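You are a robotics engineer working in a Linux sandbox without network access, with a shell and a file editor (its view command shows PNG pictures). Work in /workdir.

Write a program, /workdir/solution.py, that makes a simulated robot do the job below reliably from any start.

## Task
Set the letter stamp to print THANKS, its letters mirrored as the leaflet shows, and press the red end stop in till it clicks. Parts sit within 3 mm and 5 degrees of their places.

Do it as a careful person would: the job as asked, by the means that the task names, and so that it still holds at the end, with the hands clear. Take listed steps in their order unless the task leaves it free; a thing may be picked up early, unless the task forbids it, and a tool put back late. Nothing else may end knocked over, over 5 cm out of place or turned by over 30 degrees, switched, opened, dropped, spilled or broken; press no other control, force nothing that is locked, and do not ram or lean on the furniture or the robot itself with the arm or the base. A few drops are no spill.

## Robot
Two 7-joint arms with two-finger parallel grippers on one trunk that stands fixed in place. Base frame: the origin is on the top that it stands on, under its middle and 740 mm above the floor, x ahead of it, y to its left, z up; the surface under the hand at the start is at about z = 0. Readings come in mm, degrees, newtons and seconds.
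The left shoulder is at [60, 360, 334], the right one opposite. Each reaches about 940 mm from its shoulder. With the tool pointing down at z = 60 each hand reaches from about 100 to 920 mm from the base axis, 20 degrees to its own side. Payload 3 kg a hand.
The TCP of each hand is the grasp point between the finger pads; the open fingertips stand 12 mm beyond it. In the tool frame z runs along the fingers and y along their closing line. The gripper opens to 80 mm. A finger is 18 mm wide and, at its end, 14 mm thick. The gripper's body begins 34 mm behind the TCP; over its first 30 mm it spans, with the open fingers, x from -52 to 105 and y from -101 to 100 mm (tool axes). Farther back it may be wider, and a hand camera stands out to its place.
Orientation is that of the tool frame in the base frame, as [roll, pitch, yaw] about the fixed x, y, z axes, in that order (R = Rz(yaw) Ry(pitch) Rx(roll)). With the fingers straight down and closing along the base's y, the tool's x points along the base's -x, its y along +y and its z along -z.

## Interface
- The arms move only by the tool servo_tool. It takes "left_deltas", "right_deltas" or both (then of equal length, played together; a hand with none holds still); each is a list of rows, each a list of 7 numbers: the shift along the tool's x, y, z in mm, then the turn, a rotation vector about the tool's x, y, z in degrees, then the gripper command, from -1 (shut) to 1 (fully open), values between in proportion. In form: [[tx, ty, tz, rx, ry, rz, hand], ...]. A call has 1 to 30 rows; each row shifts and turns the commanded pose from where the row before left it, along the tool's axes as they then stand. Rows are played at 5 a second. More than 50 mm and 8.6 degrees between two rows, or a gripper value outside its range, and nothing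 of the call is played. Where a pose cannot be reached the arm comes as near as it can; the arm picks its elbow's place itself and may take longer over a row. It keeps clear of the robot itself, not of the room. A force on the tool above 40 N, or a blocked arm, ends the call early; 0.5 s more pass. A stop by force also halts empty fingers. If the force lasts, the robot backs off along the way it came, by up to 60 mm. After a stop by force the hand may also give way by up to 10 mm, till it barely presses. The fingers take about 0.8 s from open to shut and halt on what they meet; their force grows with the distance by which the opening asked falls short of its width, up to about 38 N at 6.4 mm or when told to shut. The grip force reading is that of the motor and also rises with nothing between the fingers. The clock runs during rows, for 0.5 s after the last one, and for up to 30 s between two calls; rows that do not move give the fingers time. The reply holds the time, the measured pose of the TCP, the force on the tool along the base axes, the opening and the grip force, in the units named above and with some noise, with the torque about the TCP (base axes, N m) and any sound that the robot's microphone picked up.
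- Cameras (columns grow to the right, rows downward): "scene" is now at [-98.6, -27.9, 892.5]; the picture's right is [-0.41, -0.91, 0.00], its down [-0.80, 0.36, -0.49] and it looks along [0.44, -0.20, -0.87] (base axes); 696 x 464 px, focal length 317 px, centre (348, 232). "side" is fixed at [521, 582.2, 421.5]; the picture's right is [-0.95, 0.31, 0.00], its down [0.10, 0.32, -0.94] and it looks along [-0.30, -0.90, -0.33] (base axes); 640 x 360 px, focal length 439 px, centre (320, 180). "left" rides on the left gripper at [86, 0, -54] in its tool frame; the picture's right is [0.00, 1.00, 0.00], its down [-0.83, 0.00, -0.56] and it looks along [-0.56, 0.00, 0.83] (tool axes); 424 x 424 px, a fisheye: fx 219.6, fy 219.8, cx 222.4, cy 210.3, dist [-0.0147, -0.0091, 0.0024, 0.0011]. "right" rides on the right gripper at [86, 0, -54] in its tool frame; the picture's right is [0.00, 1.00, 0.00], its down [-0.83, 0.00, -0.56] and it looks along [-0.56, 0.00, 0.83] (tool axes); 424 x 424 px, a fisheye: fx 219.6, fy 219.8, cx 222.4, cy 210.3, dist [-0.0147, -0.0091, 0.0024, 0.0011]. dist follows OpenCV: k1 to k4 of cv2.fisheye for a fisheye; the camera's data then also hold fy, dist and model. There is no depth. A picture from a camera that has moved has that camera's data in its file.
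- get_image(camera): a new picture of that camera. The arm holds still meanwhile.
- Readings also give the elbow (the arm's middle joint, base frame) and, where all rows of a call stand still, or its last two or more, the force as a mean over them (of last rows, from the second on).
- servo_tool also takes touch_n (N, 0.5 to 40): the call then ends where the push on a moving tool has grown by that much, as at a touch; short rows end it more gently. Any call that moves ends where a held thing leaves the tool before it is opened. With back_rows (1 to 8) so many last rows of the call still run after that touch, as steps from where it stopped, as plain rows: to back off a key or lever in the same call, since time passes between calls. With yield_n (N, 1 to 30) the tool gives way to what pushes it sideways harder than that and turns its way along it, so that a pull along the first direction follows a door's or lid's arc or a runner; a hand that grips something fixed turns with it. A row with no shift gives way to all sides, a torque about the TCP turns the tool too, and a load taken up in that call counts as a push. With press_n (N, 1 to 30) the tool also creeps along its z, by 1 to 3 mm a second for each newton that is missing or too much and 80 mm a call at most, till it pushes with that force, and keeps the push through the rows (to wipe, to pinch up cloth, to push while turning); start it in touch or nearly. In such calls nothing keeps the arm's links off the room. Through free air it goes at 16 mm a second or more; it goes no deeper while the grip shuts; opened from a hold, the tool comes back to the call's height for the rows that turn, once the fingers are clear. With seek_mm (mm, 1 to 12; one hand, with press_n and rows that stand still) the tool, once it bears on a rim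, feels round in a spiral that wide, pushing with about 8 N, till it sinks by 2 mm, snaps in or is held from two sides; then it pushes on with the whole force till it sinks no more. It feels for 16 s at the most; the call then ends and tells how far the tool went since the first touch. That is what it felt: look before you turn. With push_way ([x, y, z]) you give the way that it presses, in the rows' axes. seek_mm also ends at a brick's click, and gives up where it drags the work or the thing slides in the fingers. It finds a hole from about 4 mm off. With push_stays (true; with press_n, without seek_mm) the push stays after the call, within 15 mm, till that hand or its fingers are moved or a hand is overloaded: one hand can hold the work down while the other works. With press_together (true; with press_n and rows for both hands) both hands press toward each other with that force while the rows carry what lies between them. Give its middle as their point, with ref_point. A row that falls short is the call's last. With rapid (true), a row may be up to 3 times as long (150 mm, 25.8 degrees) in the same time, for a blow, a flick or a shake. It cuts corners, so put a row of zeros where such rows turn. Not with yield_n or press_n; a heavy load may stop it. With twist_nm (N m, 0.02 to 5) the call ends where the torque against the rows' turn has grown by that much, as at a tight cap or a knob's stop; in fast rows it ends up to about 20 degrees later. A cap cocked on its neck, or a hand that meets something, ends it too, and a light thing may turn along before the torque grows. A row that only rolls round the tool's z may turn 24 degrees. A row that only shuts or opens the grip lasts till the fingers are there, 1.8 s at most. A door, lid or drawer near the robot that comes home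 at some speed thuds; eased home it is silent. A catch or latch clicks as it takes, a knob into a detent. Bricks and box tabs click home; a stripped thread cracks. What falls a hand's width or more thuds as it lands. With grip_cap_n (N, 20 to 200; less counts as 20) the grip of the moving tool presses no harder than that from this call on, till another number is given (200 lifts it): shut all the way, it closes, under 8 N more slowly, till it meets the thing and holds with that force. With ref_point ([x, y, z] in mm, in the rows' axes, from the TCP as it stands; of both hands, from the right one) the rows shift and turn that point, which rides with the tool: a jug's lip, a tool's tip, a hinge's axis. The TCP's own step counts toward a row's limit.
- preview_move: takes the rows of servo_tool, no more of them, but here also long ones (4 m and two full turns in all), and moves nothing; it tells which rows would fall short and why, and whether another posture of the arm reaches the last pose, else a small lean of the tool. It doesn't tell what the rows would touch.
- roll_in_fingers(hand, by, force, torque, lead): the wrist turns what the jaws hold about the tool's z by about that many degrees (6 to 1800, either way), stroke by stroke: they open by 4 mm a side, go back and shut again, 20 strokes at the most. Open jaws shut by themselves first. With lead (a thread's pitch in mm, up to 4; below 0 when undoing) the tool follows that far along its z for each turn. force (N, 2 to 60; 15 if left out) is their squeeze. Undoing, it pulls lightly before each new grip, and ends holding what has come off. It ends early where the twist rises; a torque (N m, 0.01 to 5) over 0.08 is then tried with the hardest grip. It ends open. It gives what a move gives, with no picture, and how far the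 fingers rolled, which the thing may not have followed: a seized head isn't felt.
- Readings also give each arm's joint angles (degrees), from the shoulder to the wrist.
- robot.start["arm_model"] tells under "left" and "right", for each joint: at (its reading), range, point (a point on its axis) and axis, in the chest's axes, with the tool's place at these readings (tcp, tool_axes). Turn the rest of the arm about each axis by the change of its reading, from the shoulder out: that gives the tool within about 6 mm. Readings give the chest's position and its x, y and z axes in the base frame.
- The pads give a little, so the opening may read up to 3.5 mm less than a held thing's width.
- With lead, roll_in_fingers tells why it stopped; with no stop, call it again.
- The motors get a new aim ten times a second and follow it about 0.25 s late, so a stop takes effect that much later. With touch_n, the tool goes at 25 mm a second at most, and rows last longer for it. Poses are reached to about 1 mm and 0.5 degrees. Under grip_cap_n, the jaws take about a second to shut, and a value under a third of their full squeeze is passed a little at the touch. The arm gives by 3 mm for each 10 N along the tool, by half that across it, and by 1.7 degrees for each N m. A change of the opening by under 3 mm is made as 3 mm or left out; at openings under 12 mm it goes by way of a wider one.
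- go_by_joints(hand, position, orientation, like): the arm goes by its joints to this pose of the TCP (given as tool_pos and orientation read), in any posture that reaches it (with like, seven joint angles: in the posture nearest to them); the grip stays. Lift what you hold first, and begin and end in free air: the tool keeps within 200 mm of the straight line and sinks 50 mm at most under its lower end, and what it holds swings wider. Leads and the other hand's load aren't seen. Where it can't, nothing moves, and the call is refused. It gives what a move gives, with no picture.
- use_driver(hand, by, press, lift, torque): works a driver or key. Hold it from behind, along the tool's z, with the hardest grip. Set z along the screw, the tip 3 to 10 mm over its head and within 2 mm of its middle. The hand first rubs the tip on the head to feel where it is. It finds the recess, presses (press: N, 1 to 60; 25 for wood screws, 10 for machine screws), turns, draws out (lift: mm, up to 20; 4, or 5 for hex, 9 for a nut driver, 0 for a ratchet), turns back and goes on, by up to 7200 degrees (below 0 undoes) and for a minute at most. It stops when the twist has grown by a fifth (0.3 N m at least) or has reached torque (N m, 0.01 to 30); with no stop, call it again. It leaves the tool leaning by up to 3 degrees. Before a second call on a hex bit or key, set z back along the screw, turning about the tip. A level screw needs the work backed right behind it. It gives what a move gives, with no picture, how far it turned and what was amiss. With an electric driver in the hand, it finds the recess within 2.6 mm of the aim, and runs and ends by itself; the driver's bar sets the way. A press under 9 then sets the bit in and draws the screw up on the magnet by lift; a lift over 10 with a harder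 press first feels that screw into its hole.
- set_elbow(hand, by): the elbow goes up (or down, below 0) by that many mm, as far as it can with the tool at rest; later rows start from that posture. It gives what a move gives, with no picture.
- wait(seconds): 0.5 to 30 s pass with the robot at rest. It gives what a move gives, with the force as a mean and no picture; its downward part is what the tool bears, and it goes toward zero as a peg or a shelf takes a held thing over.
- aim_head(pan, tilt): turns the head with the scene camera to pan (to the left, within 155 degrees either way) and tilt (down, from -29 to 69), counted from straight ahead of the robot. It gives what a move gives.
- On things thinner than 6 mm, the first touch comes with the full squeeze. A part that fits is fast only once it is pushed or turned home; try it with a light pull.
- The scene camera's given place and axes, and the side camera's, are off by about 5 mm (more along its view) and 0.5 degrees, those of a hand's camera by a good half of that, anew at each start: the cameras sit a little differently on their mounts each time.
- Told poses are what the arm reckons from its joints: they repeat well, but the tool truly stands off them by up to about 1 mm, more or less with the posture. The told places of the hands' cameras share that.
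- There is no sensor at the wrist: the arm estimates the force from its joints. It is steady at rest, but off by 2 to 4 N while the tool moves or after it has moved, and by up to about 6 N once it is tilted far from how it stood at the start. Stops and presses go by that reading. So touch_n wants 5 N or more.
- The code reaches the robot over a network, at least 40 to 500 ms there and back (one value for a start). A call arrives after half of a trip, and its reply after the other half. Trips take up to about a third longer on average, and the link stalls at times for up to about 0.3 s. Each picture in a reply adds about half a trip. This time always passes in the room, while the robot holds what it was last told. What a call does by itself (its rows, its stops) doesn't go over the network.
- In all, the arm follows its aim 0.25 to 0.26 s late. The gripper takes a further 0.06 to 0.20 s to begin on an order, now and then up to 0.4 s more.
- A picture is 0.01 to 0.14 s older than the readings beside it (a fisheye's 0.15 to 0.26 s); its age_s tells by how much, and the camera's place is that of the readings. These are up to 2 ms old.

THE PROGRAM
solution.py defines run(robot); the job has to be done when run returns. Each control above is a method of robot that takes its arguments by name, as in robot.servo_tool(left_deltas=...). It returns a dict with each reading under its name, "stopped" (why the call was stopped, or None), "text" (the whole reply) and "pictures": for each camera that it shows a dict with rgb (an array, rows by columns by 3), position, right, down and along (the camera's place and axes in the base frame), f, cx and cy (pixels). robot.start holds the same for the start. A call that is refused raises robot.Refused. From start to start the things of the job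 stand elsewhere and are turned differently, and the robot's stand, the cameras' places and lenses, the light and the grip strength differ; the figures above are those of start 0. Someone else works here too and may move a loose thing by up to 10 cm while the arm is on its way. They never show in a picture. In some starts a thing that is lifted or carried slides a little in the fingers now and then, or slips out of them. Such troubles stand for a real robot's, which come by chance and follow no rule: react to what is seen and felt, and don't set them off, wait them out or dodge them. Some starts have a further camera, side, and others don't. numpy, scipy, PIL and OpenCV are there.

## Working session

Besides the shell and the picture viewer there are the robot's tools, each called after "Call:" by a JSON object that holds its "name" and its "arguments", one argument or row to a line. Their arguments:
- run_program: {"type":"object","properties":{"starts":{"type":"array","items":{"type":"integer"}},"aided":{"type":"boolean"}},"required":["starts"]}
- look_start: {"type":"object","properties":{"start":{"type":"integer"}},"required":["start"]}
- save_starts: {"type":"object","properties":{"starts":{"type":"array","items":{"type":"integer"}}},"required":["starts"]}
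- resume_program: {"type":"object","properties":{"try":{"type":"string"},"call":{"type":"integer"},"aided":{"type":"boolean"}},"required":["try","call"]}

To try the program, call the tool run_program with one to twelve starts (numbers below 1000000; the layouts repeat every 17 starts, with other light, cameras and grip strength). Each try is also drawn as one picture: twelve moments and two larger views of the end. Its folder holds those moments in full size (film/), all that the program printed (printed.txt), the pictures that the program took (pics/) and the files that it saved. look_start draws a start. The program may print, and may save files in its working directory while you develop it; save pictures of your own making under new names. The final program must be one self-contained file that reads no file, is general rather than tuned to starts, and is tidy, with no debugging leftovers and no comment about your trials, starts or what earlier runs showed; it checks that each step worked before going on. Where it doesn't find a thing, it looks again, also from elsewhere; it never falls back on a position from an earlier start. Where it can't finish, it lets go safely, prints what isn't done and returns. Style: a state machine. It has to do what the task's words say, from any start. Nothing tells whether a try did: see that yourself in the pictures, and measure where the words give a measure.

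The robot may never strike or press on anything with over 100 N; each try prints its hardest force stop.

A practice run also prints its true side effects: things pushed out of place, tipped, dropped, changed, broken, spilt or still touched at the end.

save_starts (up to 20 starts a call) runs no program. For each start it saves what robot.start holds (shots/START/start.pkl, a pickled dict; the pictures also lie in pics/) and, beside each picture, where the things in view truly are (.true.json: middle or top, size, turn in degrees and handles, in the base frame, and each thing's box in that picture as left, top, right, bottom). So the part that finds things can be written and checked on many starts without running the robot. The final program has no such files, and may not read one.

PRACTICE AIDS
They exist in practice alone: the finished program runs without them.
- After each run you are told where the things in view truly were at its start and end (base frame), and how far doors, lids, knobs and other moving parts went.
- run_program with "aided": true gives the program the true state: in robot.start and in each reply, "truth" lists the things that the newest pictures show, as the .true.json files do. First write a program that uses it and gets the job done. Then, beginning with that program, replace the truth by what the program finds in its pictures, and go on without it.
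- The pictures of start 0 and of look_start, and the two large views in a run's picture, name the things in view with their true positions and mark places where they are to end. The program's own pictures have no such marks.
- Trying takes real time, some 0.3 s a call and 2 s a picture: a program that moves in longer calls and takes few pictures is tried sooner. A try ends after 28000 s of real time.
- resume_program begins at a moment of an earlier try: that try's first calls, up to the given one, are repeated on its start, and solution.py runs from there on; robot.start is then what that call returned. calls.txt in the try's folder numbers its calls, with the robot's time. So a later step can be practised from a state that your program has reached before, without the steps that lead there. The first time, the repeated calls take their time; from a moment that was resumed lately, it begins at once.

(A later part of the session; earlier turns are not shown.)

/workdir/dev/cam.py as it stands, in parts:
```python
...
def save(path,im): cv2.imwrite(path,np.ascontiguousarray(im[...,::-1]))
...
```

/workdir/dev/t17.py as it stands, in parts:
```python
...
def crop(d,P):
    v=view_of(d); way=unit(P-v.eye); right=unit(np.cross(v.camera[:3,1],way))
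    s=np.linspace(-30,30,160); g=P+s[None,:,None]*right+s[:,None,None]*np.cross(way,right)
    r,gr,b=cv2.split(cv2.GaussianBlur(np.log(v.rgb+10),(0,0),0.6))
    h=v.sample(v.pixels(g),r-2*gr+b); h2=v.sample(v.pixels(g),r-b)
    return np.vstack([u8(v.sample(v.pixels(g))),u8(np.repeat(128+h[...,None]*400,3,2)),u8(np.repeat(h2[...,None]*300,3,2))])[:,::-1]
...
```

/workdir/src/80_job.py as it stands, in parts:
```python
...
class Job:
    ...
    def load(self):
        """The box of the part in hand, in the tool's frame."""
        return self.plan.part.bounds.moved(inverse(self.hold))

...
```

Call:
{"name": "run_program", "arguments": {
  "starts": [654,655,656,657,658,659,660,661,662,663,664,665]
}}

```text
start 654: the program ran to its end; ended at 485 s after 280 calls; force stops 0; side effects: none; picture: runs/031_start654/film.png
truly, at the start (base frame, mm): letter t block middle [392.0, -209.0, 15.0], turned 46.0 degrees; letter h block middle [307.0, -314.0, 15.0], turned -3.0 degrees; letter a block middle [192.0, -294.0, 15.0], turned 73.0 degrees; letter n block middle [226.0, -21.0, 15.0], turned -15.0 degrees; letter k block middle [221.0, -188.0, 15.0], turned 130.0 degrees; letter s block middle [393.0, -295.0, 15.0], turned 17.0 degrees; end stop middle [202.0, 90.0, 8.0], turned -139.0 degrees; stamp leaflet middle [582.0, -89.0, 133.0], turned -93.0 degrees; stamp holder middle [325.0, -172.0, 41.0], turned -90.0 degrees; letter e block middle [335.0, 38.0, 15.0], turned -96.0 degrees; letter r block middle [265.0, -377.0, 15.0], turned -86.0 degrees; gold diamond middle [410.0, 213.0, 13.0], turned -96.0 degrees; beige diamond middle [335.0, 213.0, 8.0], turned -83.0 degrees
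truly, at the end (base frame, mm): letter t block middle [325.0, -238.0, 79.0], turned -90.0 degrees; letter h block middle [326.0, -216.0, 79.0], turned 90.0 degrees; letter a block middle [325.0, -191.0, 79.0], turned -90.0 degrees; letter n block middle [325.0, -165.0, 79.0], turned -90.0 degrees; letter k block middle [326.0, -142.0, 79.0], turned -90.0 degrees; letter s block middle [326.0, -121.0, 79.0], turned -90.0 degrees; end stop middle [326.0, -103.0, 71.0], turned 91.0 degrees
The letter T is in the slot.
The letter H is in the slot.
The letter A is in the slot.
CARRY: the left arm was stopped: stopped (left hand): the held thing left the tool; the commanded pose is now the measured one
The letter N is in the slot.
The letter K is in the slot.
The letter S is in the slot.
The end stop is in the slot.
Done: the stamp is set to THANKS and its end stop has clicked.

start 655: the program ran to its end; ended at 327 s after 209 calls; force stops 0; side effects: none; picture: runs/031_start655/film.png
truly, at the start (base frame, mm): letter t block middle [237.0, -246.0, 15.0], turned 170.0 degrees; letter h block middle [162.0, -184.0, 15.0], turned -130.0 degrees; letter a block middle [442.0, -195.0, 15.0], turned -149.0 degrees; letter n block middle [439.0, 55.0, 15.0], turned 161.0 degrees; letter k block middle [228.0, -134.0, 15.0], turned -146.0 degrees; letter s block middle [335.0, -30.0, 15.0], turned -152.0 degrees; end stop middle [332.0, 94.0, 8.0], turned 85.0 degrees; letter r block middle [265.0, -377.0, 15.0], turned -86.0 degrees; stamp holder middle [325.0, -172.0, 41.0], turned -90.0 degrees; stamp leaflet middle [600.0, -218.0, 133.0], turned -92.0 degrees; gold diamond middle [410.0, 213.0, 13.0], turned -96.0 degrees; letter e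 block middle [335.0, 38.0, 15.0], turned -96.0 degrees; beige diamond middle [335.0, 213.0, 8.0], turned -83.0 degrees; gold diamond middle [410.0, 298.0, 13.0], turned -111.0 degrees; gold diamond middle [335.0, 298.0, 13.0], turned -101.0 degrees; black diamond middle [260.0, 213.0, 17.0], turned -88.0 degrees
truly, at the end (base frame, mm): letter t block middle [325.0, -240.0, 79.0], turned -90.0 degrees; letter h block middle [325.0, -218.0, 79.0], turned -90.0 degrees; letter a block middle [325.0, -193.0, 79.0], turned -90.0 degrees; letter n block middle [325.0, -167.0, 79.0], turned 90.0 degrees; letter k block middle [325.0, -143.0, 79.0], turned -90.0 degrees; letter s block middle [325.0, -122.0, 79.0], turned -90.0 degrees; end stop middle [325.0, -103.0, 71.0], turned 90.0 degrees
The letter T is in the slot.
The letter H is in the slot.
The letter A is in the slot.
GRIP: the fingers missed the letter N
The letter N is in the slot.
The letter K is in the slot.
The letter S is in the slot.
The end stop is in the slot.
Done: the stamp is set to THANKS and its end stop has clicked.

start 656: the program ran to its end; ended at 510 s after 308 calls; force stops 0; side effects: none; picture: runs/031_start656/film.png
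truly, at the start (base frame, mm): letter t block middle [161.0, -576.0, 15.0], turned -126.0 degrees; letter h block middle [444.0, -475.0, 15.0], turned -37.0 degrees; letter a block middle [418.0, -612.0, 15.0], turned 117.0 degrees; letter n block middle [355.0, -218.0, 15.0], turned -58.0 degrees; letter k block middle [439.0, -364.0, 15.0], turned 73.0 degrees; letter s block middle [219.0, -476.0, 15.0], turned 47.0 degrees; end stop middle [217.0, -340.0, 8.0], turned 40.0 degrees; gold diamond middle [410.0, -87.0, 13.0], turned -96.0 degrees; letter r block middle [265.0, -677.0, 15.0], turned -86.0 degrees; gold diamond middle [410.0, -2.0, 13.0], turned -111.0 degrees; beige diamond middle [335.0, -87.0, 8.0], turned -83.0 degrees; gold diamond middle [335.0, -2.0, 13.0], turned -101.0 degrees; sample mosaic middle [567.0, 148.0, 68.0], turned -90.0 degrees; black diamond middle [260.0, -87.0, 17.0], turned -88.0 degrees; letter e block middle [335.0, -262.0, 15.0], turned -96.0 degrees; black diamond middle [260.0, -2.0, 17.0], turned -97.0 degrees
truly, at the end (base frame, mm): letter t block middle [325.0, -536.0, 79.0], turned -90.0 degrees; letter h block middle [325.0, -514.0, 79.0], turned -90.0 degrees; letter a block middle [325.0, -489.0, 79.0], turned -90.0 degrees; letter n block middle [325.0, -464.0, 79.0], turned -90.0 degrees; letter k block middle [325.0, -440.0, 79.0], turned -90.0 degrees; letter s block middle [325.0, -420.0, 79.0], turned -90.0 degrees; end stop middle [325.0, -402.0, 71.0], turned 90.0 degrees
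The letter T is in the slot.
The letter H is in the slot.
The letter A is in the slot.
The letter N is in the slot.
The letter K is in the slot.
The letter S is in the slot.
The end stop is in the slot.
Done: the stamp is set to THANKS and its end stop has clicked.

start 657: the program ran to its end; ended at 402 s after 271 calls; force stops 0; side effects: none; picture: runs/031_start657/film.png
truly, at the start (base frame, mm): letter t block middle [246.0, -124.0, 15.0], turned -128.0 degrees; letter h block middle [193.0, -213.0, 15.0], turned 133.0 degrees; letter a block middle [369.0, -476.0, 15.0], turned -62.0 degrees; letter n block middle [194.0, -25.0, 15.0], turned -6.0 degrees; letter k block middle [362.0, -35.0, 15.0], turned 75.0 degrees; letter s block middle [490.0, 62.0, 15.0], turned 77.0 degrees; end stop middle [177.0, -121.0, 8.0], turned 100.0 degrees; letter r block middle [265.0, -377.0, 15.0], turned -86.0 degrees; stamp leaflet middle [550.0, -223.0, 133.0], turned -100.0 degrees; stamp holder middle [325.0, -172.0, 41.0], turned -90.0 degrees; letter e block middle [335.0, 38.0, 15.0], turned -96.0 degrees; gold diamond middle [410.0, 213.0, 13.0], turned -96.0 degrees
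truly, at the end (base frame, mm): letter t block middle [325.0, -239.0, 79.0], turned -90.0 degrees; letter h block middle [325.0, -217.0, 79.0], turned -90.0 degrees; letter a block middle [325.0, -192.0, 79.0], turned -90.0 degrees; letter n block middle [325.0, -166.0, 79.0], turned 90.0 degrees; letter k block middle [325.0, -143.0, 79.0], turned -90.0 degrees; letter s block middle [325.0, -122.0, 79.0], turned -90.0 degrees; end stop middle [325.0, -103.0, 71.0], turned 90.0 degrees
The letter T is in the slot.
The letter H is in the slot.
The letter A is in the slot.
The letter N is in the slot.
The letter K is in the slot.
The letter S is in the slot.
The end stop is in the slot.
Done: the stamp is set to THANKS and its end stop has clicked.

start 658: the program ran to its end; ended at 408 s after 244 calls; force stops 0; side effects: none; picture: runs/031_start658/film.png
truly, at the start (base frame, mm): letter t block middle [468.0, -84.0, 15.0], turned -121.0 degrees; letter h block middle [259.0, -258.0, 15.0], turned 41.0 degrees; letter a block middle [376.0, -454.0, 15.0], turned 59.0 degrees; letter n block middle [471.0, 60.0, 15.0], turned -57.0 degrees; letter k block middle [451.0, -151.0, 15.0], turned -23.0 degrees; letter s block middle [471.0, -233.0, 15.0], turned -54.0 degrees; end stop middle [164.0, -202.0, 8.0], turned -128.0 degrees; stamp leaflet middle [605.0, -268.0, 133.0], turned -90.0 degrees; stamp holder middle [325.0, -172.0, 41.0], turned -90.0 degrees; letter e block middle [335.0, 38.0, 15.0], turned -96.0 degrees; letter r block middle [265.0, -377.0, 15.0], turned -86.0 degrees; gold diamond middle [410.0, 213.0, 13.0], turned -96.0 degrees; beige diamond middle [335.0, 213.0, 8.0], turned -83.0 degrees
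truly, at the end (base frame, mm): letter t block middle [325.0, -239.0, 79.0], turned -90.0 degrees; letter h block middle [324.0, -217.0, 79.0], turned 90.0 degrees; letter a block middle [324.0, -192.0, 79.0], turned -90.0 degrees; letter n block middle [325.0, -166.0, 79.0], turned -90.0 degrees; letter k block middle [325.0, -143.0, 79.0], turned -90.0 degrees; letter s block middle [325.0, -122.0, 79.0], turned -90.0 degrees; end stop middle [325.0, -103.0, 71.0], turned 90.0 degrees
The letter T is in the slot.
The letter H is in the slot.
The letter A is in the slot.
The letter N is in the slot.
The letter K is in the slot.
The letter S is in the slot.
The end stop is in the slot.
Done: the stamp is set to THANKS and its end stop has clicked.

start 659: the program ran to its end; ended at 470 s after 287 calls; force stops 0; side effects: none; picture: runs/031_start659/film.png
truly, at the start (base frame, mm): letter t block middle [440.0, -48.0, 15.0], turned 56.0 degrees; letter h block middle [184.0, -437.0, 15.0], turned 91.0 degrees; letter a block middle [351.0, -539.0, 15.0], turned -140.0 degrees; letter n block middle [246.0, -329.0, 15.0], turned -103.0 degrees; letter k block middle [160.0, -234.0, 15.0], turned -74.0 degrees; letter s block middle [222.0, -210.0, 15.0], turned -50.0 degrees; end stop middle [399.0, -217.0, 8.0], turned 2.0 degrees; stamp leaflet middle [596.0, -148.0, 133.0], turned -83.0 degrees; letter e block middle [335.0, -62.0, 15.0], turned -96.0 degrees; gold diamond middle [410.0, 113.0, 13.0], turned -96.0 degrees; letter r block middle [265.0, -477.0, 15.0], turned -86.0 degrees; stamp holder middle [325.0, -272.0, 41.0], turned -90.0 degrees; beige diamond middle [335.0, 113.0, 8.0], turned -83.0 degrees; gold diamond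 middle [410.0, 198.0, 13.0], turned -111.0 degrees; black diamond middle [260.0, 113.0, 17.0], turned -88.0 degrees; gold diamond middle [335.0, 198.0, 13.0], turned -101.0 degrees
truly, at the end (base frame, mm): letter t block middle [325.0, -339.0, 79.0], turned -90.0 degrees; letter h block middle [325.0, -317.0, 79.0], turned -90.0 degrees; letter a block middle [325.0, -292.0, 79.0], turned -90.0 degrees; letter n block middle [324.0, -266.0, 79.0], turned -90.0 degrees; letter k block middle [324.0, -243.0, 79.0], turned -90.0 degrees; letter s block middle [325.0, -222.0, 79.0], turned -89.0 degrees; end stop middle [325.0, -203.0, 71.0], turned 90.0 degrees
The letter T is in the slot.
The letter H is in the slot.
The letter A is in the slot.
The letter N is in the slot.
The letter K is in the slot.
The letter S is in the slot.
The end stop is in the slot.
Done: the stamp is set to THANKS and its end stop has clicked.

start 660: the program ran to its end; ended at 443 s after 295 calls; force stops 0; side effects: none; picture: runs/031_start660/film.png
truly, at the start (base frame, mm): letter t block middle [243.0, 30.0, 15.0], turned 69.0 degrees; letter h block middle [179.0, -204.0, 15.0], turned 41.0 degrees; letter a block middle [407.0, -269.0, 15.0], turned -8.0 degrees; letter n block middle [236.0, -83.0, 15.0], turned 157.0 degrees; letter k block middle [403.0, -136.0, 15.0], turned 72.0 degrees; letter s block middle [340.0, 88.0, 15.0], turned 126.0 degrees; end stop middle [305.0, -28.0, 8.0], turned 77.0 degrees; stamp leaflet middle [598.0, -167.0, 133.0], turned -83.0 degrees; letter r block middle [265.0, -377.0, 15.0], turned -86.0 degrees; stamp holder middle [325.0, -172.0, 41.0], turned -90.0 degrees; gold diamond middle [410.0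, 213.0, 13.0], turned -96.0 degrees; letter e block middle [335.0, 38.0, 15.0], turned -96.0 degrees; beige diamond middle [335.0, 213.0, 8.0], turned -83.0 degrees; gold diamond middle [410.0, 298.0, 13.0], turned -111.0 degrees; gold diamond middle [335.0, 298.0, 13.0], turned -101.0 degrees; black diamond middle [260.0, 213.0, 17.0], turned -88.0 degrees
truly, at the end (base frame, mm): letter t block middle [325.0, -239.0, 79.0], turned -90.0 degrees; letter h block middle [326.0, -217.0, 79.0], turned 90.0 degrees; letter a block middle [325.0, -192.0, 79.0], turned -90.0 degrees; letter n block middle [326.0, -167.0, 79.0], turned 90.0 degrees; letter k block middle [326.0, -143.0, 79.0], turned -90.0 degrees; letter s block middle [326.0, -122.0, 79.0], turned -90.0 degrees; end stop middle [325.0, -103.0, 71.0], turned 90.0 degrees
The letter T is in the slot.
GRIP: the fingers missed the letter H
The letter H is in the slot.
The letter A is in the slot.
The letter N is in the slot.
The letter K is in the slot.
The letter S is in the slot.
CARRY: the left arm was stopped: stopped (left hand): the held thing left the tool; the commanded pose is now the measured one
The end stop is in the slot.
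Done: the stamp is set to THANKS and its end stop has clicked.

start 661: the program ran to its end; ended at 361 s after 231 calls; force stops 0; side effects: none; picture: runs/031_start661/film.png
truly, at the start (base frame, mm): letter t block middle [352.0, -329.0, 15.0], turned -103.0 degrees; letter h block middle [191.0, -322.0, 15.0], turned 170.0 degrees; letter a block middle [221.0, -124.0, 15.0], turned -63.0 degrees; letter n block middle [185.0, -58.0, 15.0], turned -172.0 degrees; letter k block middle [244.0, -300.0, 15.0], turned -164.0 degrees; letter s block middle [258.0, -211.0, 15.0], turned -176.0 degrees; end stop middle [294.0, -21.0, 8.0], turned 101.0 degrees; stamp leaflet middle [594.0, -51.0, 133.0], turned -92.0 degrees; letter r block middle [265.0, -377.0, 15.0], turned -86.0 degrees; stamp holder middle [325.0, -172.0, 41.0], turned -90.0 degrees; letter e block middle [335.0, 38.0, 15.0], turned -96.0 degrees; gold diamond middle [410.0, 213.0, 13.0], turned -96.0 degrees; beige diamond middle [335.0, 213.0, 8.0], turned -83.0 degrees; black diamond middle [260.0, 213.0, 17.0], turned -88.0 degrees; gold diamond middle [410.0, 298.0, 13.0], turned -111.0 degrees
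truly, at the end (base frame, mm): letter t block middle [325.0, -239.0, 79.0], turned -90.0 degrees; letter h block middle [325.0, -217.0, 79.0], turned -90.0 degrees; letter a block middle [325.0, -192.0, 79.0], turned -90.0 degrees; letter n block middle [325.0, -166.0, 79.0], turned -90.0 degrees; letter k block middle [325.0, -143.0, 79.0], turned -90.0 degrees; letter s block middle [326.0, -122.0, 79.0], turned -90.0 degrees; end stop middle [325.0, -103.0, 71.0], turned 90.0 degrees
The letter T is in the slot.
The letter H is in the slot.
The letter A is in the slot.
The letter N is in the slot.
The letter K is in the slot.
The letter S is in the slot.
The end stop is in the slot.
Done: the stamp is set to THANKS and its end stop has clicked.

start 662: the program ran to its end; ended at 791 s after 494 calls; force stops 0; side effects: none; picture: runs/031_start662/film.png
truly, at the start (base frame, mm): letter t block middle [146.0, -217.0, 15.0], turned 107.0 degrees; letter h block middle [389.0, -178.0, 15.0], turned -129.0 degrees; letter a block middle [445.0, -121.0, 15.0], turned 102.0 degrees; letter n block middle [111.0, -16.0, 15.0], turned -156.0 degrees; letter k block middle [395.0, -226.0, 15.0], turned -73.0 degrees; letter s block middle [397.0, -79.0, 15.0], turned -165.0 degrees; end stop middle [235.0, 76.0, 8.0], turned -165.0 degrees; stamp leaflet middle [615.0, -173.0, 133.0], turned -91.0 degrees; letter r block middle [265.0, -377.0, 15.0], turned -86.0 degrees; letter e block middle [335.0, 38.0, 15.0], turned -96.0 degrees; stamp holder middle [325.0, -172.0, 41.0], turned -90.0 degrees; gold diamond middle [410.0, 213.0, 13.0], turned -96.0 degrees
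truly, at the end (base frame, mm): letter t block middle [326.0, -240.0, 79.0], turned -90.0 degrees; letter h block middle [326.0, -218.0, 79.0], turned -90.0 degrees; letter a block middle [326.0, -193.0, 79.0], turned -90.0 degrees; letter n block middle [325.0, -167.0, 79.0], turned -90.0 degrees; letter k block middle [326.0, -143.0, 79.0], turned -90.0 degrees; letter s block middle [326.0, -123.0, 79.0], turned -90.0 degrees; end stop middle [325.0, -103.0, 71.0], turned 90.0 degrees
The letter T is in the slot.
GRIP: the fingers missed the letter K
CARRY: the left arm was stopped: stopped (left hand): the held thing left the tool; the commanded pose is now the measured one
SEARCH: the letter H was not found
CARRY: the left arm was stopped: stopped (left hand): the held thing left the tool; the commanded pose is now the measured one
The letter H is in the slot.
GRIP: the left arm was stopped: stopped in row 4 (left hand): the held thing left the tool; the commanded pose is now the measured one
The letter A is in the slot.
The letter N is in the slot.
The letter K is in the slot.
The letter S is in the slot.
The end stop is in the slot.
Done: the stamp is set to THANKS and its end stop has clicked.

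start 663: the program ran to its end; ended at 407 s after 255 calls; force stops 0; side effects: none; picture: runs/031_start663/film.png
truly, at the start (base frame, mm): letter t block middle [189.0, -255.0, 15.0], turned -29.0 degrees; letter h block middle [254.0, -324.0, 15.0], turned -157.0 degrees; letter a block middle [427.0, -137.0, 15.0], turned -96.0 degrees; letter n block middle [414.0, -225.0, 15.0], turned 54.0 degrees; letter k block middle [340.0, -370.0, 15.0], turned 7.0 degrees; letter s block middle [410.0, -317.0, 15.0], turned 27.0 degrees; end stop middle [393.0, 58.0, 8.0], turned 105.0 degrees; stamp leaflet middle [605.0, -103.0, 133.0], turned -90.0 degrees; letter r block middle [265.0, -377.0, 15.0], turned -86.0 degrees; stamp holder middle [325.0, -172.0, 41.0], turned -90.0 degrees; letter e block middle [335.0, 38.0, 15.0], turned -96.0 degrees; gold diamond middle [410.0, 213.0, 13.0], turned -96.0 degrees
truly, at the end (base frame, mm): letter t block middle [325.0, -239.0, 79.0], turned -90.0 degrees; letter h block middle [324.0, -217.0, 79.0], turned 90.0 degrees; letter a block middle [325.0, -192.0, 79.0], turned -90.0 degrees; letter n block middle [325.0, -166.0, 79.0], turned 90.0 degrees; letter k block middle [324.0, -142.0, 79.0], turned -90.0 degrees; letter s block middle [325.0, -121.0, 79.0], turned -91.0 degrees; end stop middle [325.0, -103.0, 71.0], turned 90.0 degrees
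The letter T is in the slot.
The letter H is in the slot.
The letter A is in the slot.
The letter N is in the slot.
The letter K is in the slot.
The letter S is in the slot.
The end stop is in the slot.
Done: the stamp is set to THANKS and its end stop has clicked.

start 664: the program ran to its end; ended at 480 s after 285 calls; force stops 0; side effects: none; picture: runs/031_start664/film.png
truly, at the start (base frame, mm): letter t block middle [228.0, -47.0, 15.0], turned -57.0 degrees; letter h block middle [364.0, -178.0, 15.0], turned 53.0 degrees; letter a block middle [393.0, -290.0, 15.0], turned 151.0 degrees; letter n block middle [151.0, -219.0, 15.0], turned 151.0 degrees; letter k block middle [288.0, -384.0, 15.0], turned 23.0 degrees; letter s block middle [129.0, -26.0, 15.0], turned 39.0 degrees; end stop middle [128.0, -147.0, 8.0], turned -29.0 degrees; stamp leaflet middle [537.0, -108.0, 133.0], turned -91.0 degrees; letter r block middle [215.0, -427.0, 15.0], turned -86.0 degrees; stamp holder middle [275.0, -222.0, 41.0], turned -90.0 degrees; letter e block middle [285.0, -12.0, 15.0], turned -96.0 degrees; gold diamond middle [360.0, 163.0, 13.0], turned -96.0 degrees
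truly, at the end (base frame, mm): letter t block middle [275.0, -290.0, 79.0], turned -90.0 degrees; letter h block middle [276.0, -268.0, 79.0], turned 90.0 degrees; letter a block middle [276.0, -243.0, 79.0], turned -90.0 degrees; letter n block middle [276.0, -217.0, 79.0], turned -90.0 degrees; letter k block middle [276.0, -193.0, 79.0], turned -90.0 degrees; letter s block middle [276.0, -173.0, 79.0], turned -90.0 degrees; end stop middle [276.0, -153.0, 71.0], turned 91.0 degrees
The letter T is in the slot.
The letter H is in the slot.
The letter A is in the slot.
The letter N is in the slot.
The letter K is in the slot.
The letter S is in the slot.
The end stop is in the slot.
Done: the stamp is set to THANKS and its end stop has clicked.

start 665: the program ran to its end; ended at 437 s after 265 calls; force stops 0; side effects: none; picture: runs/031_start665/film.png
truly, at the start (base frame, mm): letter t block middle [250.0, -265.0, 15.0], turned -130.0 degrees; letter h block middle [274.0, -320.0, 15.0], turned 81.0 degrees; letter a block middle [353.0, -392.0, 15.0], turned 2.0 degrees; letter n block middle [217.0, -35.0, 15.0], turned -173.0 degrees; letter k block middle [295.0, -500.0, 15.0], turned -81.0 degrees; letter s block middle [249.0, -143.0, 15.0], turned -22.0 degrees; end stop middle [282.0, -41.0, 8.0], turned 11.0 degrees; stamp leaflet middle [589.0, -263.0, 133.0], turned -100.0 degrees; stamp holder middle [325.0, -172.0, 41.0], turned -90.0 degrees; letter r block middle [265.0, -377.0, 15.0], turned -86.0 degrees; letter e block middle [335.0, 38.0, 15.0], turned -96.0 degrees; gold diamond middle [410.0, 213.0, 13.0], turned -96.0 degrees
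truly, at the end (base frame, mm): letter t block middle [324.0, -239.0, 79.0], turned -90.0 degrees; letter h block middle [324.0, -217.0, 79.0], turned 90.0 degrees; letter a block middle [324.0, -192.0, 79.0], turned -90.0 degrees; letter n block middle [324.0, -166.0, 79.0], turned -90.0 degrees; letter k block middle [324.0, -143.0, 79.0], turned -90.0 degrees; letter s block middle [324.0, -122.0, 79.0], turned -90.0 degrees; end stop middle [325.0, -103.0, 71.0], turned 89.0 degrees
The letter T is in the slot.
GRIP: the fingers missed the letter H
The letter H is in the slot.
The letter A is in the slot.
The letter N is in the slot.
The letter K is in the slot.
The letter S is in the slot.
The end stop is in the slot.
Done: the stamp is set to THANKS and its end stop has clicked.
```

View /workdir/runs/031_start656/film.png

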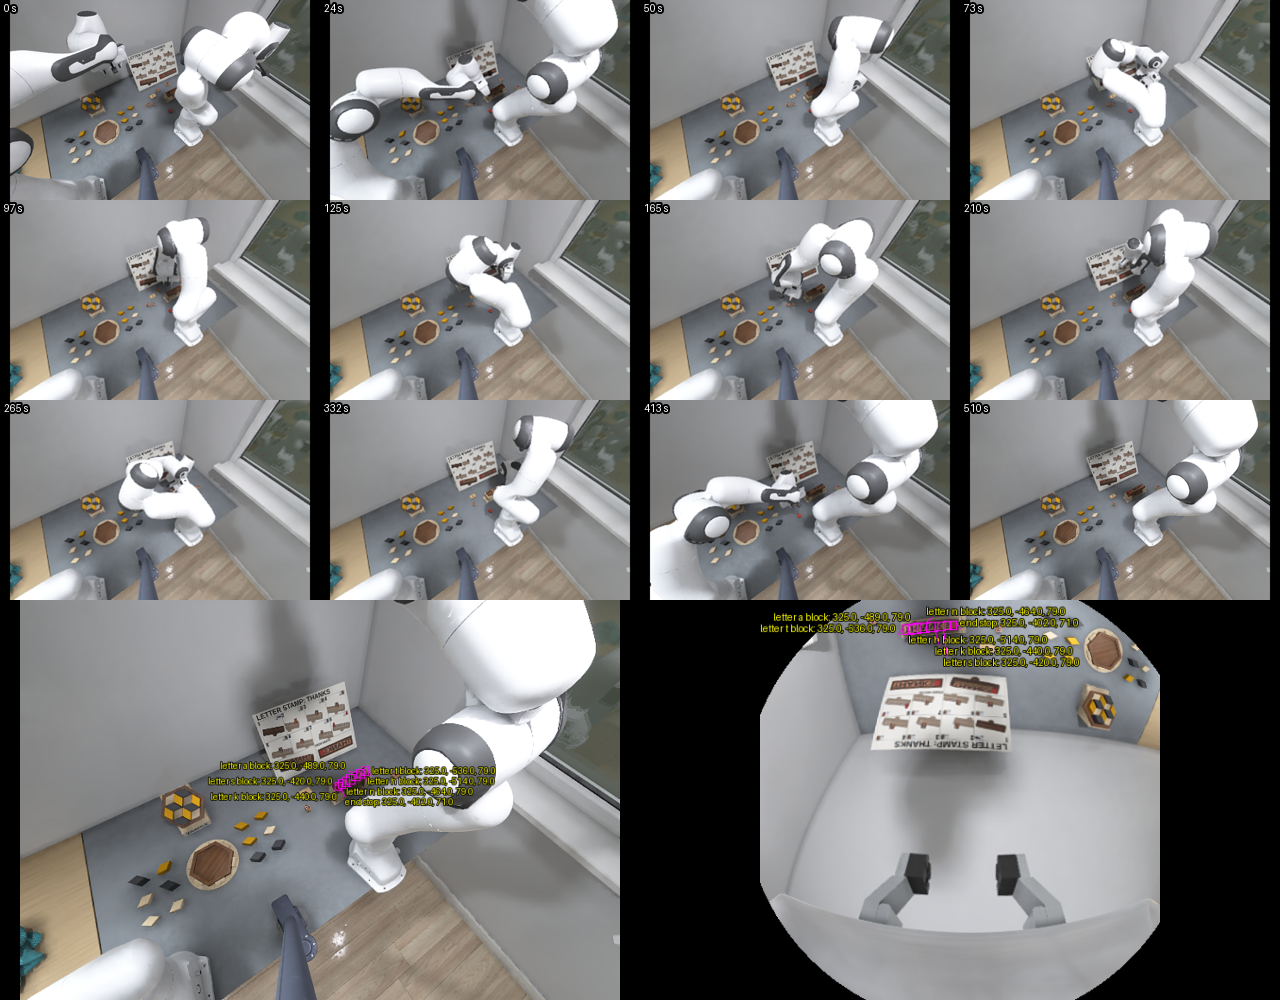

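```bash
cd /workdir && cat src/20_kit.py; ls runs/031_start656 runs/031_start656/film; cat runs/031_start656/printed.txt | head -20
```

```text
# ---------------------------------------------------------------- the kit

# The stamp's frame lies on the table under the holder's middle, x toward the end where the word
# begins and y toward the leaflet. A part's frame lies in the middle of its body, with the axes
# that the stamp's frame has once the part is set.
WORD = "THANKS"
STOP = "end stop"
WIDTHS = {"T": 20, "H": 24, "A": 26, "N": 25, "K": 22, "S": 19, "E": 18, "R": 28, STOP: 16}
HALF_DEPTH, HALF_HEIGHT = 13.0, 12.0
WOOD_TOP, TYPE_FOOT, TYPE_FACE = 13.0, 15.0, 17.0
RIM, SLOT_FLOOR, ROW_END, PEG_HOLE = 75.0, 64.0, 77.0, -69.0
FALLEN = (turn("y", 90), turn("x", 90), turn("x", 180))  # how a part may lie, unless upright
HOLDER = Box((-84.3, 84.3), (-20.3, 20.3), (10, RIM))
CRADLE = [Box((-93, 93), (-29, 29), (0, 58)), Box((-107, 107), (-29, 29), (0, 4))]
PEG_PLATE = Box((-201, -149), (68, 102), (0, 14))
WORK_AREA = Box((-560, 370), (-370, 400), (-10, 200))
NEIGHBOURS = Box((-1200, -365), (-150, 412), (0, 40), pad=5)  # another kit
ROOM = [Box((378, 900), (-3000, 3000), (-500, 3000), pad=8),  # side wall
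        Box((-3000, 3000), (412, 900), (-500, 3000), pad=8),  # front wall
        Box((318, 400), (-3000, -45), (175, 208), pad=10),  # window sill
        NEIGHBOURS, Box((-720, -520), (140, 350), (0, 140), pad=10)]
SHEET = turn("x", 60)  # in the leaflet's frame, which lies in the middle of its lower edge
LEAFLET = [Box((-210, 210), (0, 305), (-40, 0), SHEET), Box((-210, 210), (60, 195), (0, 100))]

# The raised letters as they look from above: outlines anticlockwise, counters clockwise.
GLYPHS = {letter: [np.array(ring.split(), float).reshape(-1, 2) for ring in rings.split("/")]
          for letter, rings in {
    "T": "-7.6 10 -7.6 6.7 -1.8 6.7 -1.8 -10 1.8 -10 1.8 6.7 7.6 6.7 7.6 10",
    "H": """-9.3 10 -9.3 -10 -4.9 -10 -4.9 -1.5 4.9 -1.5 4.9 -10 9.3 -10 9.3 10 4.9 10 4.9 2
            -4.9 2 -4.9 10""",
    "A": """-2.5 10 -10.6 -10 -6 -10 -4.1 -4.9 4.1 -4.9 6 -10 10.6 -10 2.5 10 /
            0 6 2.8 -1.6 -2.8 -1.6""",
    "N": "-10 10 -10 -10 -4.6 -10 5.8 5.2 5.8 -10 10 -10 10 10 4.6 10 -5.8 -5.2 -5.8 10",
    "K": """-7.8 10 -0.9 1.6 -8.4 -10 -4.2 -10 1.9 -0.9 4.5 -2.6 4.5 -10 8.2 -10 8.2 10 4.5 10
            4.5 1.2 -3.6 10""",
    "S": """-2.5 9.7 -5.2 8.1 -6.3 5.2 -3.4 4.6 -2.4 6.3 0 7 2.2 6.5 3.1 4.7 1.8 2.7 -3.6 1
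            -5.8 -0.8 -6.8 -3.4 -6.6 -5.9 -5.2 -8.2 -3.1 -9.5 0 -10 3.1 -9.5 5.8 -7.7 6.9 -4.7
            3.8 -4.1 2.5 -6.3 0 -7 -2.6 -6.3 -3.5 -4.4 -1.9 -2.1 3.5 -0.4 5.2 1 6.2 3.4 6.1 6.2
            5.2 7.9 3.2 9.3 0.4 10""",
    "E": """-5.8 10 -5.8 6.8 3 6.8 3 1.8 -5.2 1.8 -5.2 -1.4 3 -1.4 3 -6.8 -6.2 -6.8 -6.2 -10
            6.2 -10 6.2 10""",
    "R": """-3.8 10 -7 9.2 -9.4 7.6 -10.6 5 -10.2 2.2 -8.6 0.1 -5.2 -1.6 -11.4 -10 -6 -10 -0.4 -2.4
            6.1 -2.4 6.1 -10 11 -10 11 10 / -5.2 4.5 -3.9 6.2 -1.8 6.8 6.1 6.8 6.1 0.8 -2.6 0.8
            -4.8 2.1""",
}.items()}


class Part:
    """A letter block or the end stop, and where it was last seen (None while unknown)."""

    def __init__(self, name):
        self.name, self.width = name, WIDTHS[name]
        self.title = name if name == STOP else f"letter {name}"
        self.pose = None
        self.seen_from = np.inf  # how far off the camera was
        self.home = None  # of a spare letter: where it stood before anything fell
        half = self.width / 2
        top = HALF_HEIGHT if name == STOP else WOOD_TOP
        self.body = Box((-half, half), (-HALF_DEPTH, HALF_DEPTH), (-HALF_HEIGHT, top))
        if name == STOP:
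            self.extra = Box((-3.7, 3.7), (-3.7, 3.7), (-22, -HALF_HEIGHT))  # the peg
            ends = self.extra.corners()
        else:
            self.extra = Box((0.5 - half, half - 0.5), (-12.5, 12.5), (top, TYPE_FOOT))  # rubber
            ends = lattice((2 - half, half - 2), (-10, 10), [TYPE_FACE])
        self.corners = np.concatenate([self.body.corners(), ends])
        self.bounds = Box(*zip(self.corners.min(0), self.corners.max(0)))
        self.twins = [np.eye(4)] + [turn("z", 180)] * (name in ("H", "N", STOP))

    def seen(self, pose, eye):
        self.pose, self.seen_from = pose, np.linalg.norm(pose[:3, 3] - eye)

    def resting(self, pose, floor=0.0):
        """The pose, raised or lowered till the part touches a level floor."""
        return shift(z=floor - carry(pose, self.corners)[:, 2].min()) @ pose

    def turns_needed(self, pose):
        """How many quarter turns part a resting pose from one that the part can be set from."""
        if self.name == STOP and pose[2, 2] < 0.7:
            return (0, 2, 1)[np.abs(pose[2, :3]).argmax()]
        return 1 - int(np.round(pose[2, 2]))

    def has_fallen(self, pose):
        return self.name != STOP and pose[2, 2] < 0.7

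    def likenesses(self, pose):
        """The poses that the part may be gripped by as well as by this one."""
        if not self.has_fallen(pose):
            return [pose @ twin for twin in self.twins]
        step = 90 if abs(self.width - 2 * HALF_DEPTH) <= 4 else 180
        return [self.resting(pose @ turn("z", roll)) for roll in range(0, 360, step)]

    def upset(self):
        """Whether it is a spare letter that no longer stands as it did."""
        return self.home is not None and (
            self.pose is None or np.greater(apart(self.pose, self.home), (35, 20)).any())

    def place(self):
        """Its pose in the finished stamp, in the stamp's frame."""
        x = PEG_HOLE
        if self.name != STOP:
            x = ROW_END - sum(map(WIDTHS.get, WORD[:WORD.index(self.name)])) - self.width / 2
        return shift(x, 0, SLOT_FLOOR + HALF_HEIGHT)


runs/031_start656:
calls.txt
film
film.png
pics
printed.txt
solution.py

runs/031_start656/film:
00_0s.png
01_24s.png
02_50s.png
03_73s.png
04_97s.png
05_125s.png
06_165s.png
07_210s.png
08_265s.png
09_332s.png
10_413s.png
11_510s.png
The letter T is in the slot.
The letter H is in the slot.
The letter A is in the slot.
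The letter N is in the slot.
The letter K is in the slot.
The letter S is in the slot.
The end stop is in the slot.
Done: the stamp is set to THANKS and its end stop has clicked.
```

```bash
cd /workdir && ls start0/pics shots | head -40; python3 - <<'E'
import json,glob
f=sorted(glob.glob('/workdir/shots/*/pics/*scene*.true.json'))[0]
print(f); print(open(f).read()[:3000])
E
```

```text
shots:
0
1
10
11
12
13
14
15
16
2
3
4
5
6
7
8
9

start0/pics:
000_left.json
000_left.png
000_right.json
000_right.png
000_scene.json
000_scene.png
000_side.json
000_side.png
/workdir/shots/0/pics/000_scene.true.json
{"time_s": 0.0, "things": [{"name": "letter t block", "centre": [189.0, -255.0, 15.0], "size": [20.0, 26.0, 29.0], "yaw": -29.0, "tilt": 0, "foot_top_z": [0.0, 29.0], "box": [375, 266, 385, 277]}, {"name": "letter h block", "centre": [254.0, -324.0, 15.0], "size": [24.0, 26.0, 29.0], "yaw": -157.0, "tilt": 0, "foot_top_z": [0.0, 29.0], "box": [384, 238, 396, 252]}, {"name": "letter a block", "centre": [427.0, -137.0, 15.0], "size": [26.0, 26.0, 29.0], "yaw": -96.0, "tilt": 0, "foot_top_z": [0.0, 29.0], "box": [307, 217, 318, 229]}, {"name": "letter n block", "centre": [414.0, -225.0, 15.0], "size": [25.0, 26.0, 29.0], "yaw": 54.0, "tilt": 0, "foot_top_z": [0.0, 29.0], "box": [335, 210, 344, 222]}, {"name": "letter k block", "centre": [340.0, -370.0, 15.0], "size": [22.0, 26.0, 29.0], "yaw": 7.0, "tilt": 0, "foot_top_z": [0.0, 29.0], "box": [384, 212, 395, 224]}, {"name": "letter s block", "centre": [410.0, -317.0, 15.0], "size": [19.0, 26.0, 29.0], "yaw": 27.0, "tilt": 0, "foot_top_z": [0.0, 29.0], "box": [361, 201, 370, 213]}, {"name": "end stop", "centre": [393.0, 58.0, 8.0], "size": [16.0, 26.0, 34.0], "yaw": 105.0, "tilt": 90, "foot_top_z": [0.0, 16.0], "box": [252, 249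, 265, 261]}, {"name": "letter r block", "centre": [265.0, -377.0, 15.0], "size": [28.0, 26.0, 29.0], "yaw": -86.0, "tilt": 0, "foot_top_z": [0.0, 29.0], "box": [397, 229, 409, 242]}, {"name": "stamp leaflet", "centre": [605.0, -103.0, 133.0], "size": [420.0, 193.0, 265.0], "yaw": -90.0, "tilt": 0, "foot_top_z": [0.0, 265.0], "box": [187, 96, 352, 232]}, {"name": "stamp holder", "centre": [325.0, -172.0, 41.0], "size": [169.0, 41.0, 69.0], "yaw": -90.0, "tilt": 0, "foot_top_z": [6.0, 75.0], "box": [305, 219, 364, 254]}, {"name": "letter e block", "centre": [335.0, 38.0, 15.0], "size": [18.0, 26.0, 29.0], "yaw": -96.0, "tilt": 0, "foot_top_z": [0.0, 29.0], "box": [264, 262, 274, 275]}]}
```

```bash
cd /workdir && ls runs/031_start656/pics | head -80; sed -n 1,120p runs/031_start656/calls.txt | cut -c1-150
```

```text
000_left.json
000_left.png
000_right.json
000_right.png
000_scene.json
000_scene.png
000_side.json
000_side.png
001_left.json
001_left.png
002_right.json
002_right.png
006_left.json
006_left.png
014_left.json
014_left.png
019_left.json
019_left.png
024_left.json
024_left.png
033_right.json
033_right.png
043_right.json
043_right.png
055_right.json
055_right.png
065_right.json
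065_right.png
073_right.json
073_right.png
087_right.json
087_right.png
096_right.json
096_right.png
102_right.json
102_right.png
115_right.json
115_right.png
125_right.json
125_right.png
130_right.json
130_right.png
141_right.json
141_right.png
150_right.json
150_right.png
155_right.json
155_right.png
172_right.json
172_right.png
180_right.json
180_right.png
192_right.json
192_right.png
201_right.json
201_right.png
209_right.json
209_right.png
230_right.json
230_right.png
239_right.json
239_right.png
250_right.json
250_right.png
258_right.json
258_right.png
267_left.json
267_left.png
282_left.json
282_left.png
287_left.json
287_left.png
291_left.json
291_left.png
304_left.json
304_left.png
307_left.json
307_left.png
317_left.json
317_left.png
1 0.1 s get_image
2 0.4 s get_image
3 1.5 s servo_tool
4 2.9 s go_by_joints
5 3.7 s servo_tool
6 3.9 s get_image
7 6.3 s go_by_joints
8 8.3 s go_by_joints
9 12.0 s go_by_joints
10 15.7 s go_by_joints
11 16.5 s servo_tool
12 16.7 s get_image
13 19.1 s go_by_joints
14 20.9 s go_by_joints
15 21.8 s servo_tool
16 21.9 s get_image
17 24.4 s go_by_joints
18 26.0 s go_by_joints
19 27.0 s servo_tool
20 27.2 s get_image
21 31.1 s go_by_joints
22 33.5 s go_by_joints
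23 35.9 s go_by_joints
24 37.4 s go_by_joints
25 38.9 s go_by_joints
26 39.8 s servo_tool
27 39.9 s get_image
28 45.1 s servo_tool
29 48.6 s go_by_joints
30 50.4 s go_by_joints
31 52.9 s go_by_joints
32 55.1 s go_by_joints
33 56.0 s servo_tool
34 56.2 s get_image
35 58.6 s servo_tool
36 61.1 s servo_tool
37 62.1 s servo_tool
38 63.6 s servo_tool
39 65.5 s go_by_joints
40 66.6 s go_by_joints
41 67.7 s go_by_joints
42 68.8 s go_by_joints
43 69.7 s servo_tool
44 69.8 s get_image
45 71.4 s servo_tool
46 73.2 s servo_tool
47 75.7 s servo_tool
48 77.4 s servo_tool
49 78.4 s servo_tool
50 79.9 s servo_tool
51 80.8 s servo_tool
52 81.0 s get_image
53 86.0 s go_by_joints
54 87.6 s go_by_joints
55 89.3 s go_by_joints
56 91.1 s go_by_joints
57 92.0 s servo_tool
58 92.2 s get_image
59 94.6 s servo_tool
60 97.1 s servo_tool
61 98.3 s servo_tool
62 99.8 s servo_tool
63 102.5 s go_by_joints
64 104.3 s go_by_joints
65 105.7 s go_by_joints
66 107.0 s go_by_joints
67 108.1 s go_by_joints
68 109.0 s servo_tool
69 109.1 s get_image
70 110.8 s servo_tool
71 112.7 s servo_tool
72 115.2 s servo_tool
73 116.7 s servo_tool
74 117.7 s servo_tool
75 119.2 s servo_tool
76 120.0 s servo_tool
77 120.2 s get_image
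78 124.8 s go_by_joints
79 127.2 s go_by_joints
80 128.8 s go_by_joints
81 129.7 s servo_tool
82 129.8 s get_image
83 131.9 s servo_tool
84 134.4 s servo_tool
85 135.4 s servo_tool
86 136.9 s servo_tool
87 139.8 s go_by_joints
88 141.2 s go_by_joints
89 142.7 s go_by_joints
90 143.9 s go_by_joints
91 145.1 s go_by_joints
92 146.0 s servo_tool
93 146.1 s get_image
94 147.8 s servo_tool
95 149.7 s servo_tool
96 152.2 s servo_tool
97 153.6 s servo_tool
98 154.7 s servo_tool
99 156.2 s servo_tool
100 157.0 s servo_tool
101 157.2 s get_image
102 162.6 s go_by_joints
103 164.1 s go_by_joints
104 164.9 s servo_tool
105 165.1 s get_image
106 167.1 s servo_tool
107 169.8 s servo_tool
108 170.8 s servo_tool
109 172.3 s servo_tool
110 174.9 s go_by_joints
111 176.6 s go_by_joints
112 177.9 s go_by_joints
113 179.0 s go_by_joints
114 179.8 s servo_tool
115 180.2 s get_image
116 181.9 s servo_tool
117 183.8 s servo_tool
118 186.2 s servo_tool
119 187.7 s servo_tool
120 188.9 s servo_tool
```

```bash
cd /workdir && cat dev/t47.py | head -40; python3 - <<'E'
from PIL import Image, ImageDraw
import glob, json, numpy as np, cv2
tiles=[]
def proj(j,p):
    d=np.array(p)-np.array(j['position'])
    c=np.array([d@j['right'],d@j['down'],d@j['along']])
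    r=np.hypot(c[0],c[1]); th=np.arctan2(r,c[2]); k=j['dist']
    td=th*(1+k[0]*th**2+k[1]*th**4+k[2]*th**6+k[3]*th**8)
    return j['cx']+j['f']*td*c[0]/r, j['cy']+j['fy']*td*c[1]/r
for s,(hx,hy) in {656:(325,-472),654:(325,-172),655:(325,-172),662:(325,-172)}.items():
    fs=sorted(glob.glob(f'runs/031_start{s}/pics/*_left.png')+glob.glob(f'runs/031_start{s}/pics/*_right.png'))
    f=fs[-1]
    j=json.load(open(f[:-3]+'json'))
    u,v=proj(j,(hx,hy,85))
    if not (0<u<424 and 0<v<424) or abs(j['position'][2]-240)>30:
        f=fs[-2]; j=json.load(open(f[:-3]+'json')); u,v=proj(j,(hx,hy,85))
    im=Image.open(f).crop((int(u)-130,int(v)-130,int(u)+130,int(v)+130)).resize((650,650),Image.LANCZOS)
    ImageDraw.Draw(im).text((5,5),f,fill='yellow')
    tiles.append(im)
W=Image.new('RGB',(1300,1300))
for i,t in enumerate(tiles): W.paste(t,((i%2)*650,(i//2)*650))
W.save('/tmp/end4.png')
E
```

```text
exec(open('dev/data.py').read())
import json
def pic(path):
    j=json.load(open(path+'.json')); j['rgb']=cv2.imread(path+'.png')[...,::-1]
    T=np.eye(4); T[:3,:3]=np.array([j['right'],j['down'],j['along']]).T; T[:3,3]=j['position']
    tool=T@inverse(CAMERA_MOUNT)
    return View(j,T,[b.moved(tool,3) for b in HAND_BODY[:2]+fingers(2)])
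if __name__=='__main__':
    d=load('027_start636')[-1]; sc=scene_from(d); sc.row=sc.row[:5]; sc.parts['S'].pose=None
    ims=[]
    for n in (244,247,256,277,280,286,292,303,306,311,316,319,322,325,328,331,336,339):
        v=pic(f'runs/026_start636/pics/{n}_left')
        spots=find_spots(v,sc.bench,sc.fixtures()); out=[]
        for s in spots:
            if is_red(v,s) or np.linalg.norm(s[:2]-(335,38))<20 or np.linalg.norm(s[:2]-(265,-377))<20: continue
            m=find_fallen(v,sc.parts['S'],s,sc.fixtures())
            out.append(f'{s[:2].round()} cos{unit(v.eye-s)[2]:.2f} d{np.linalg.norm(v.eye-s):.0f} {m.score:.2f} up{m.pose[:3,2].round(1)} rgb{v.sample(v.pixels(s[None]+(0,0,8)))[0].round()}')
        print(n,v.eye.round(),out)
```

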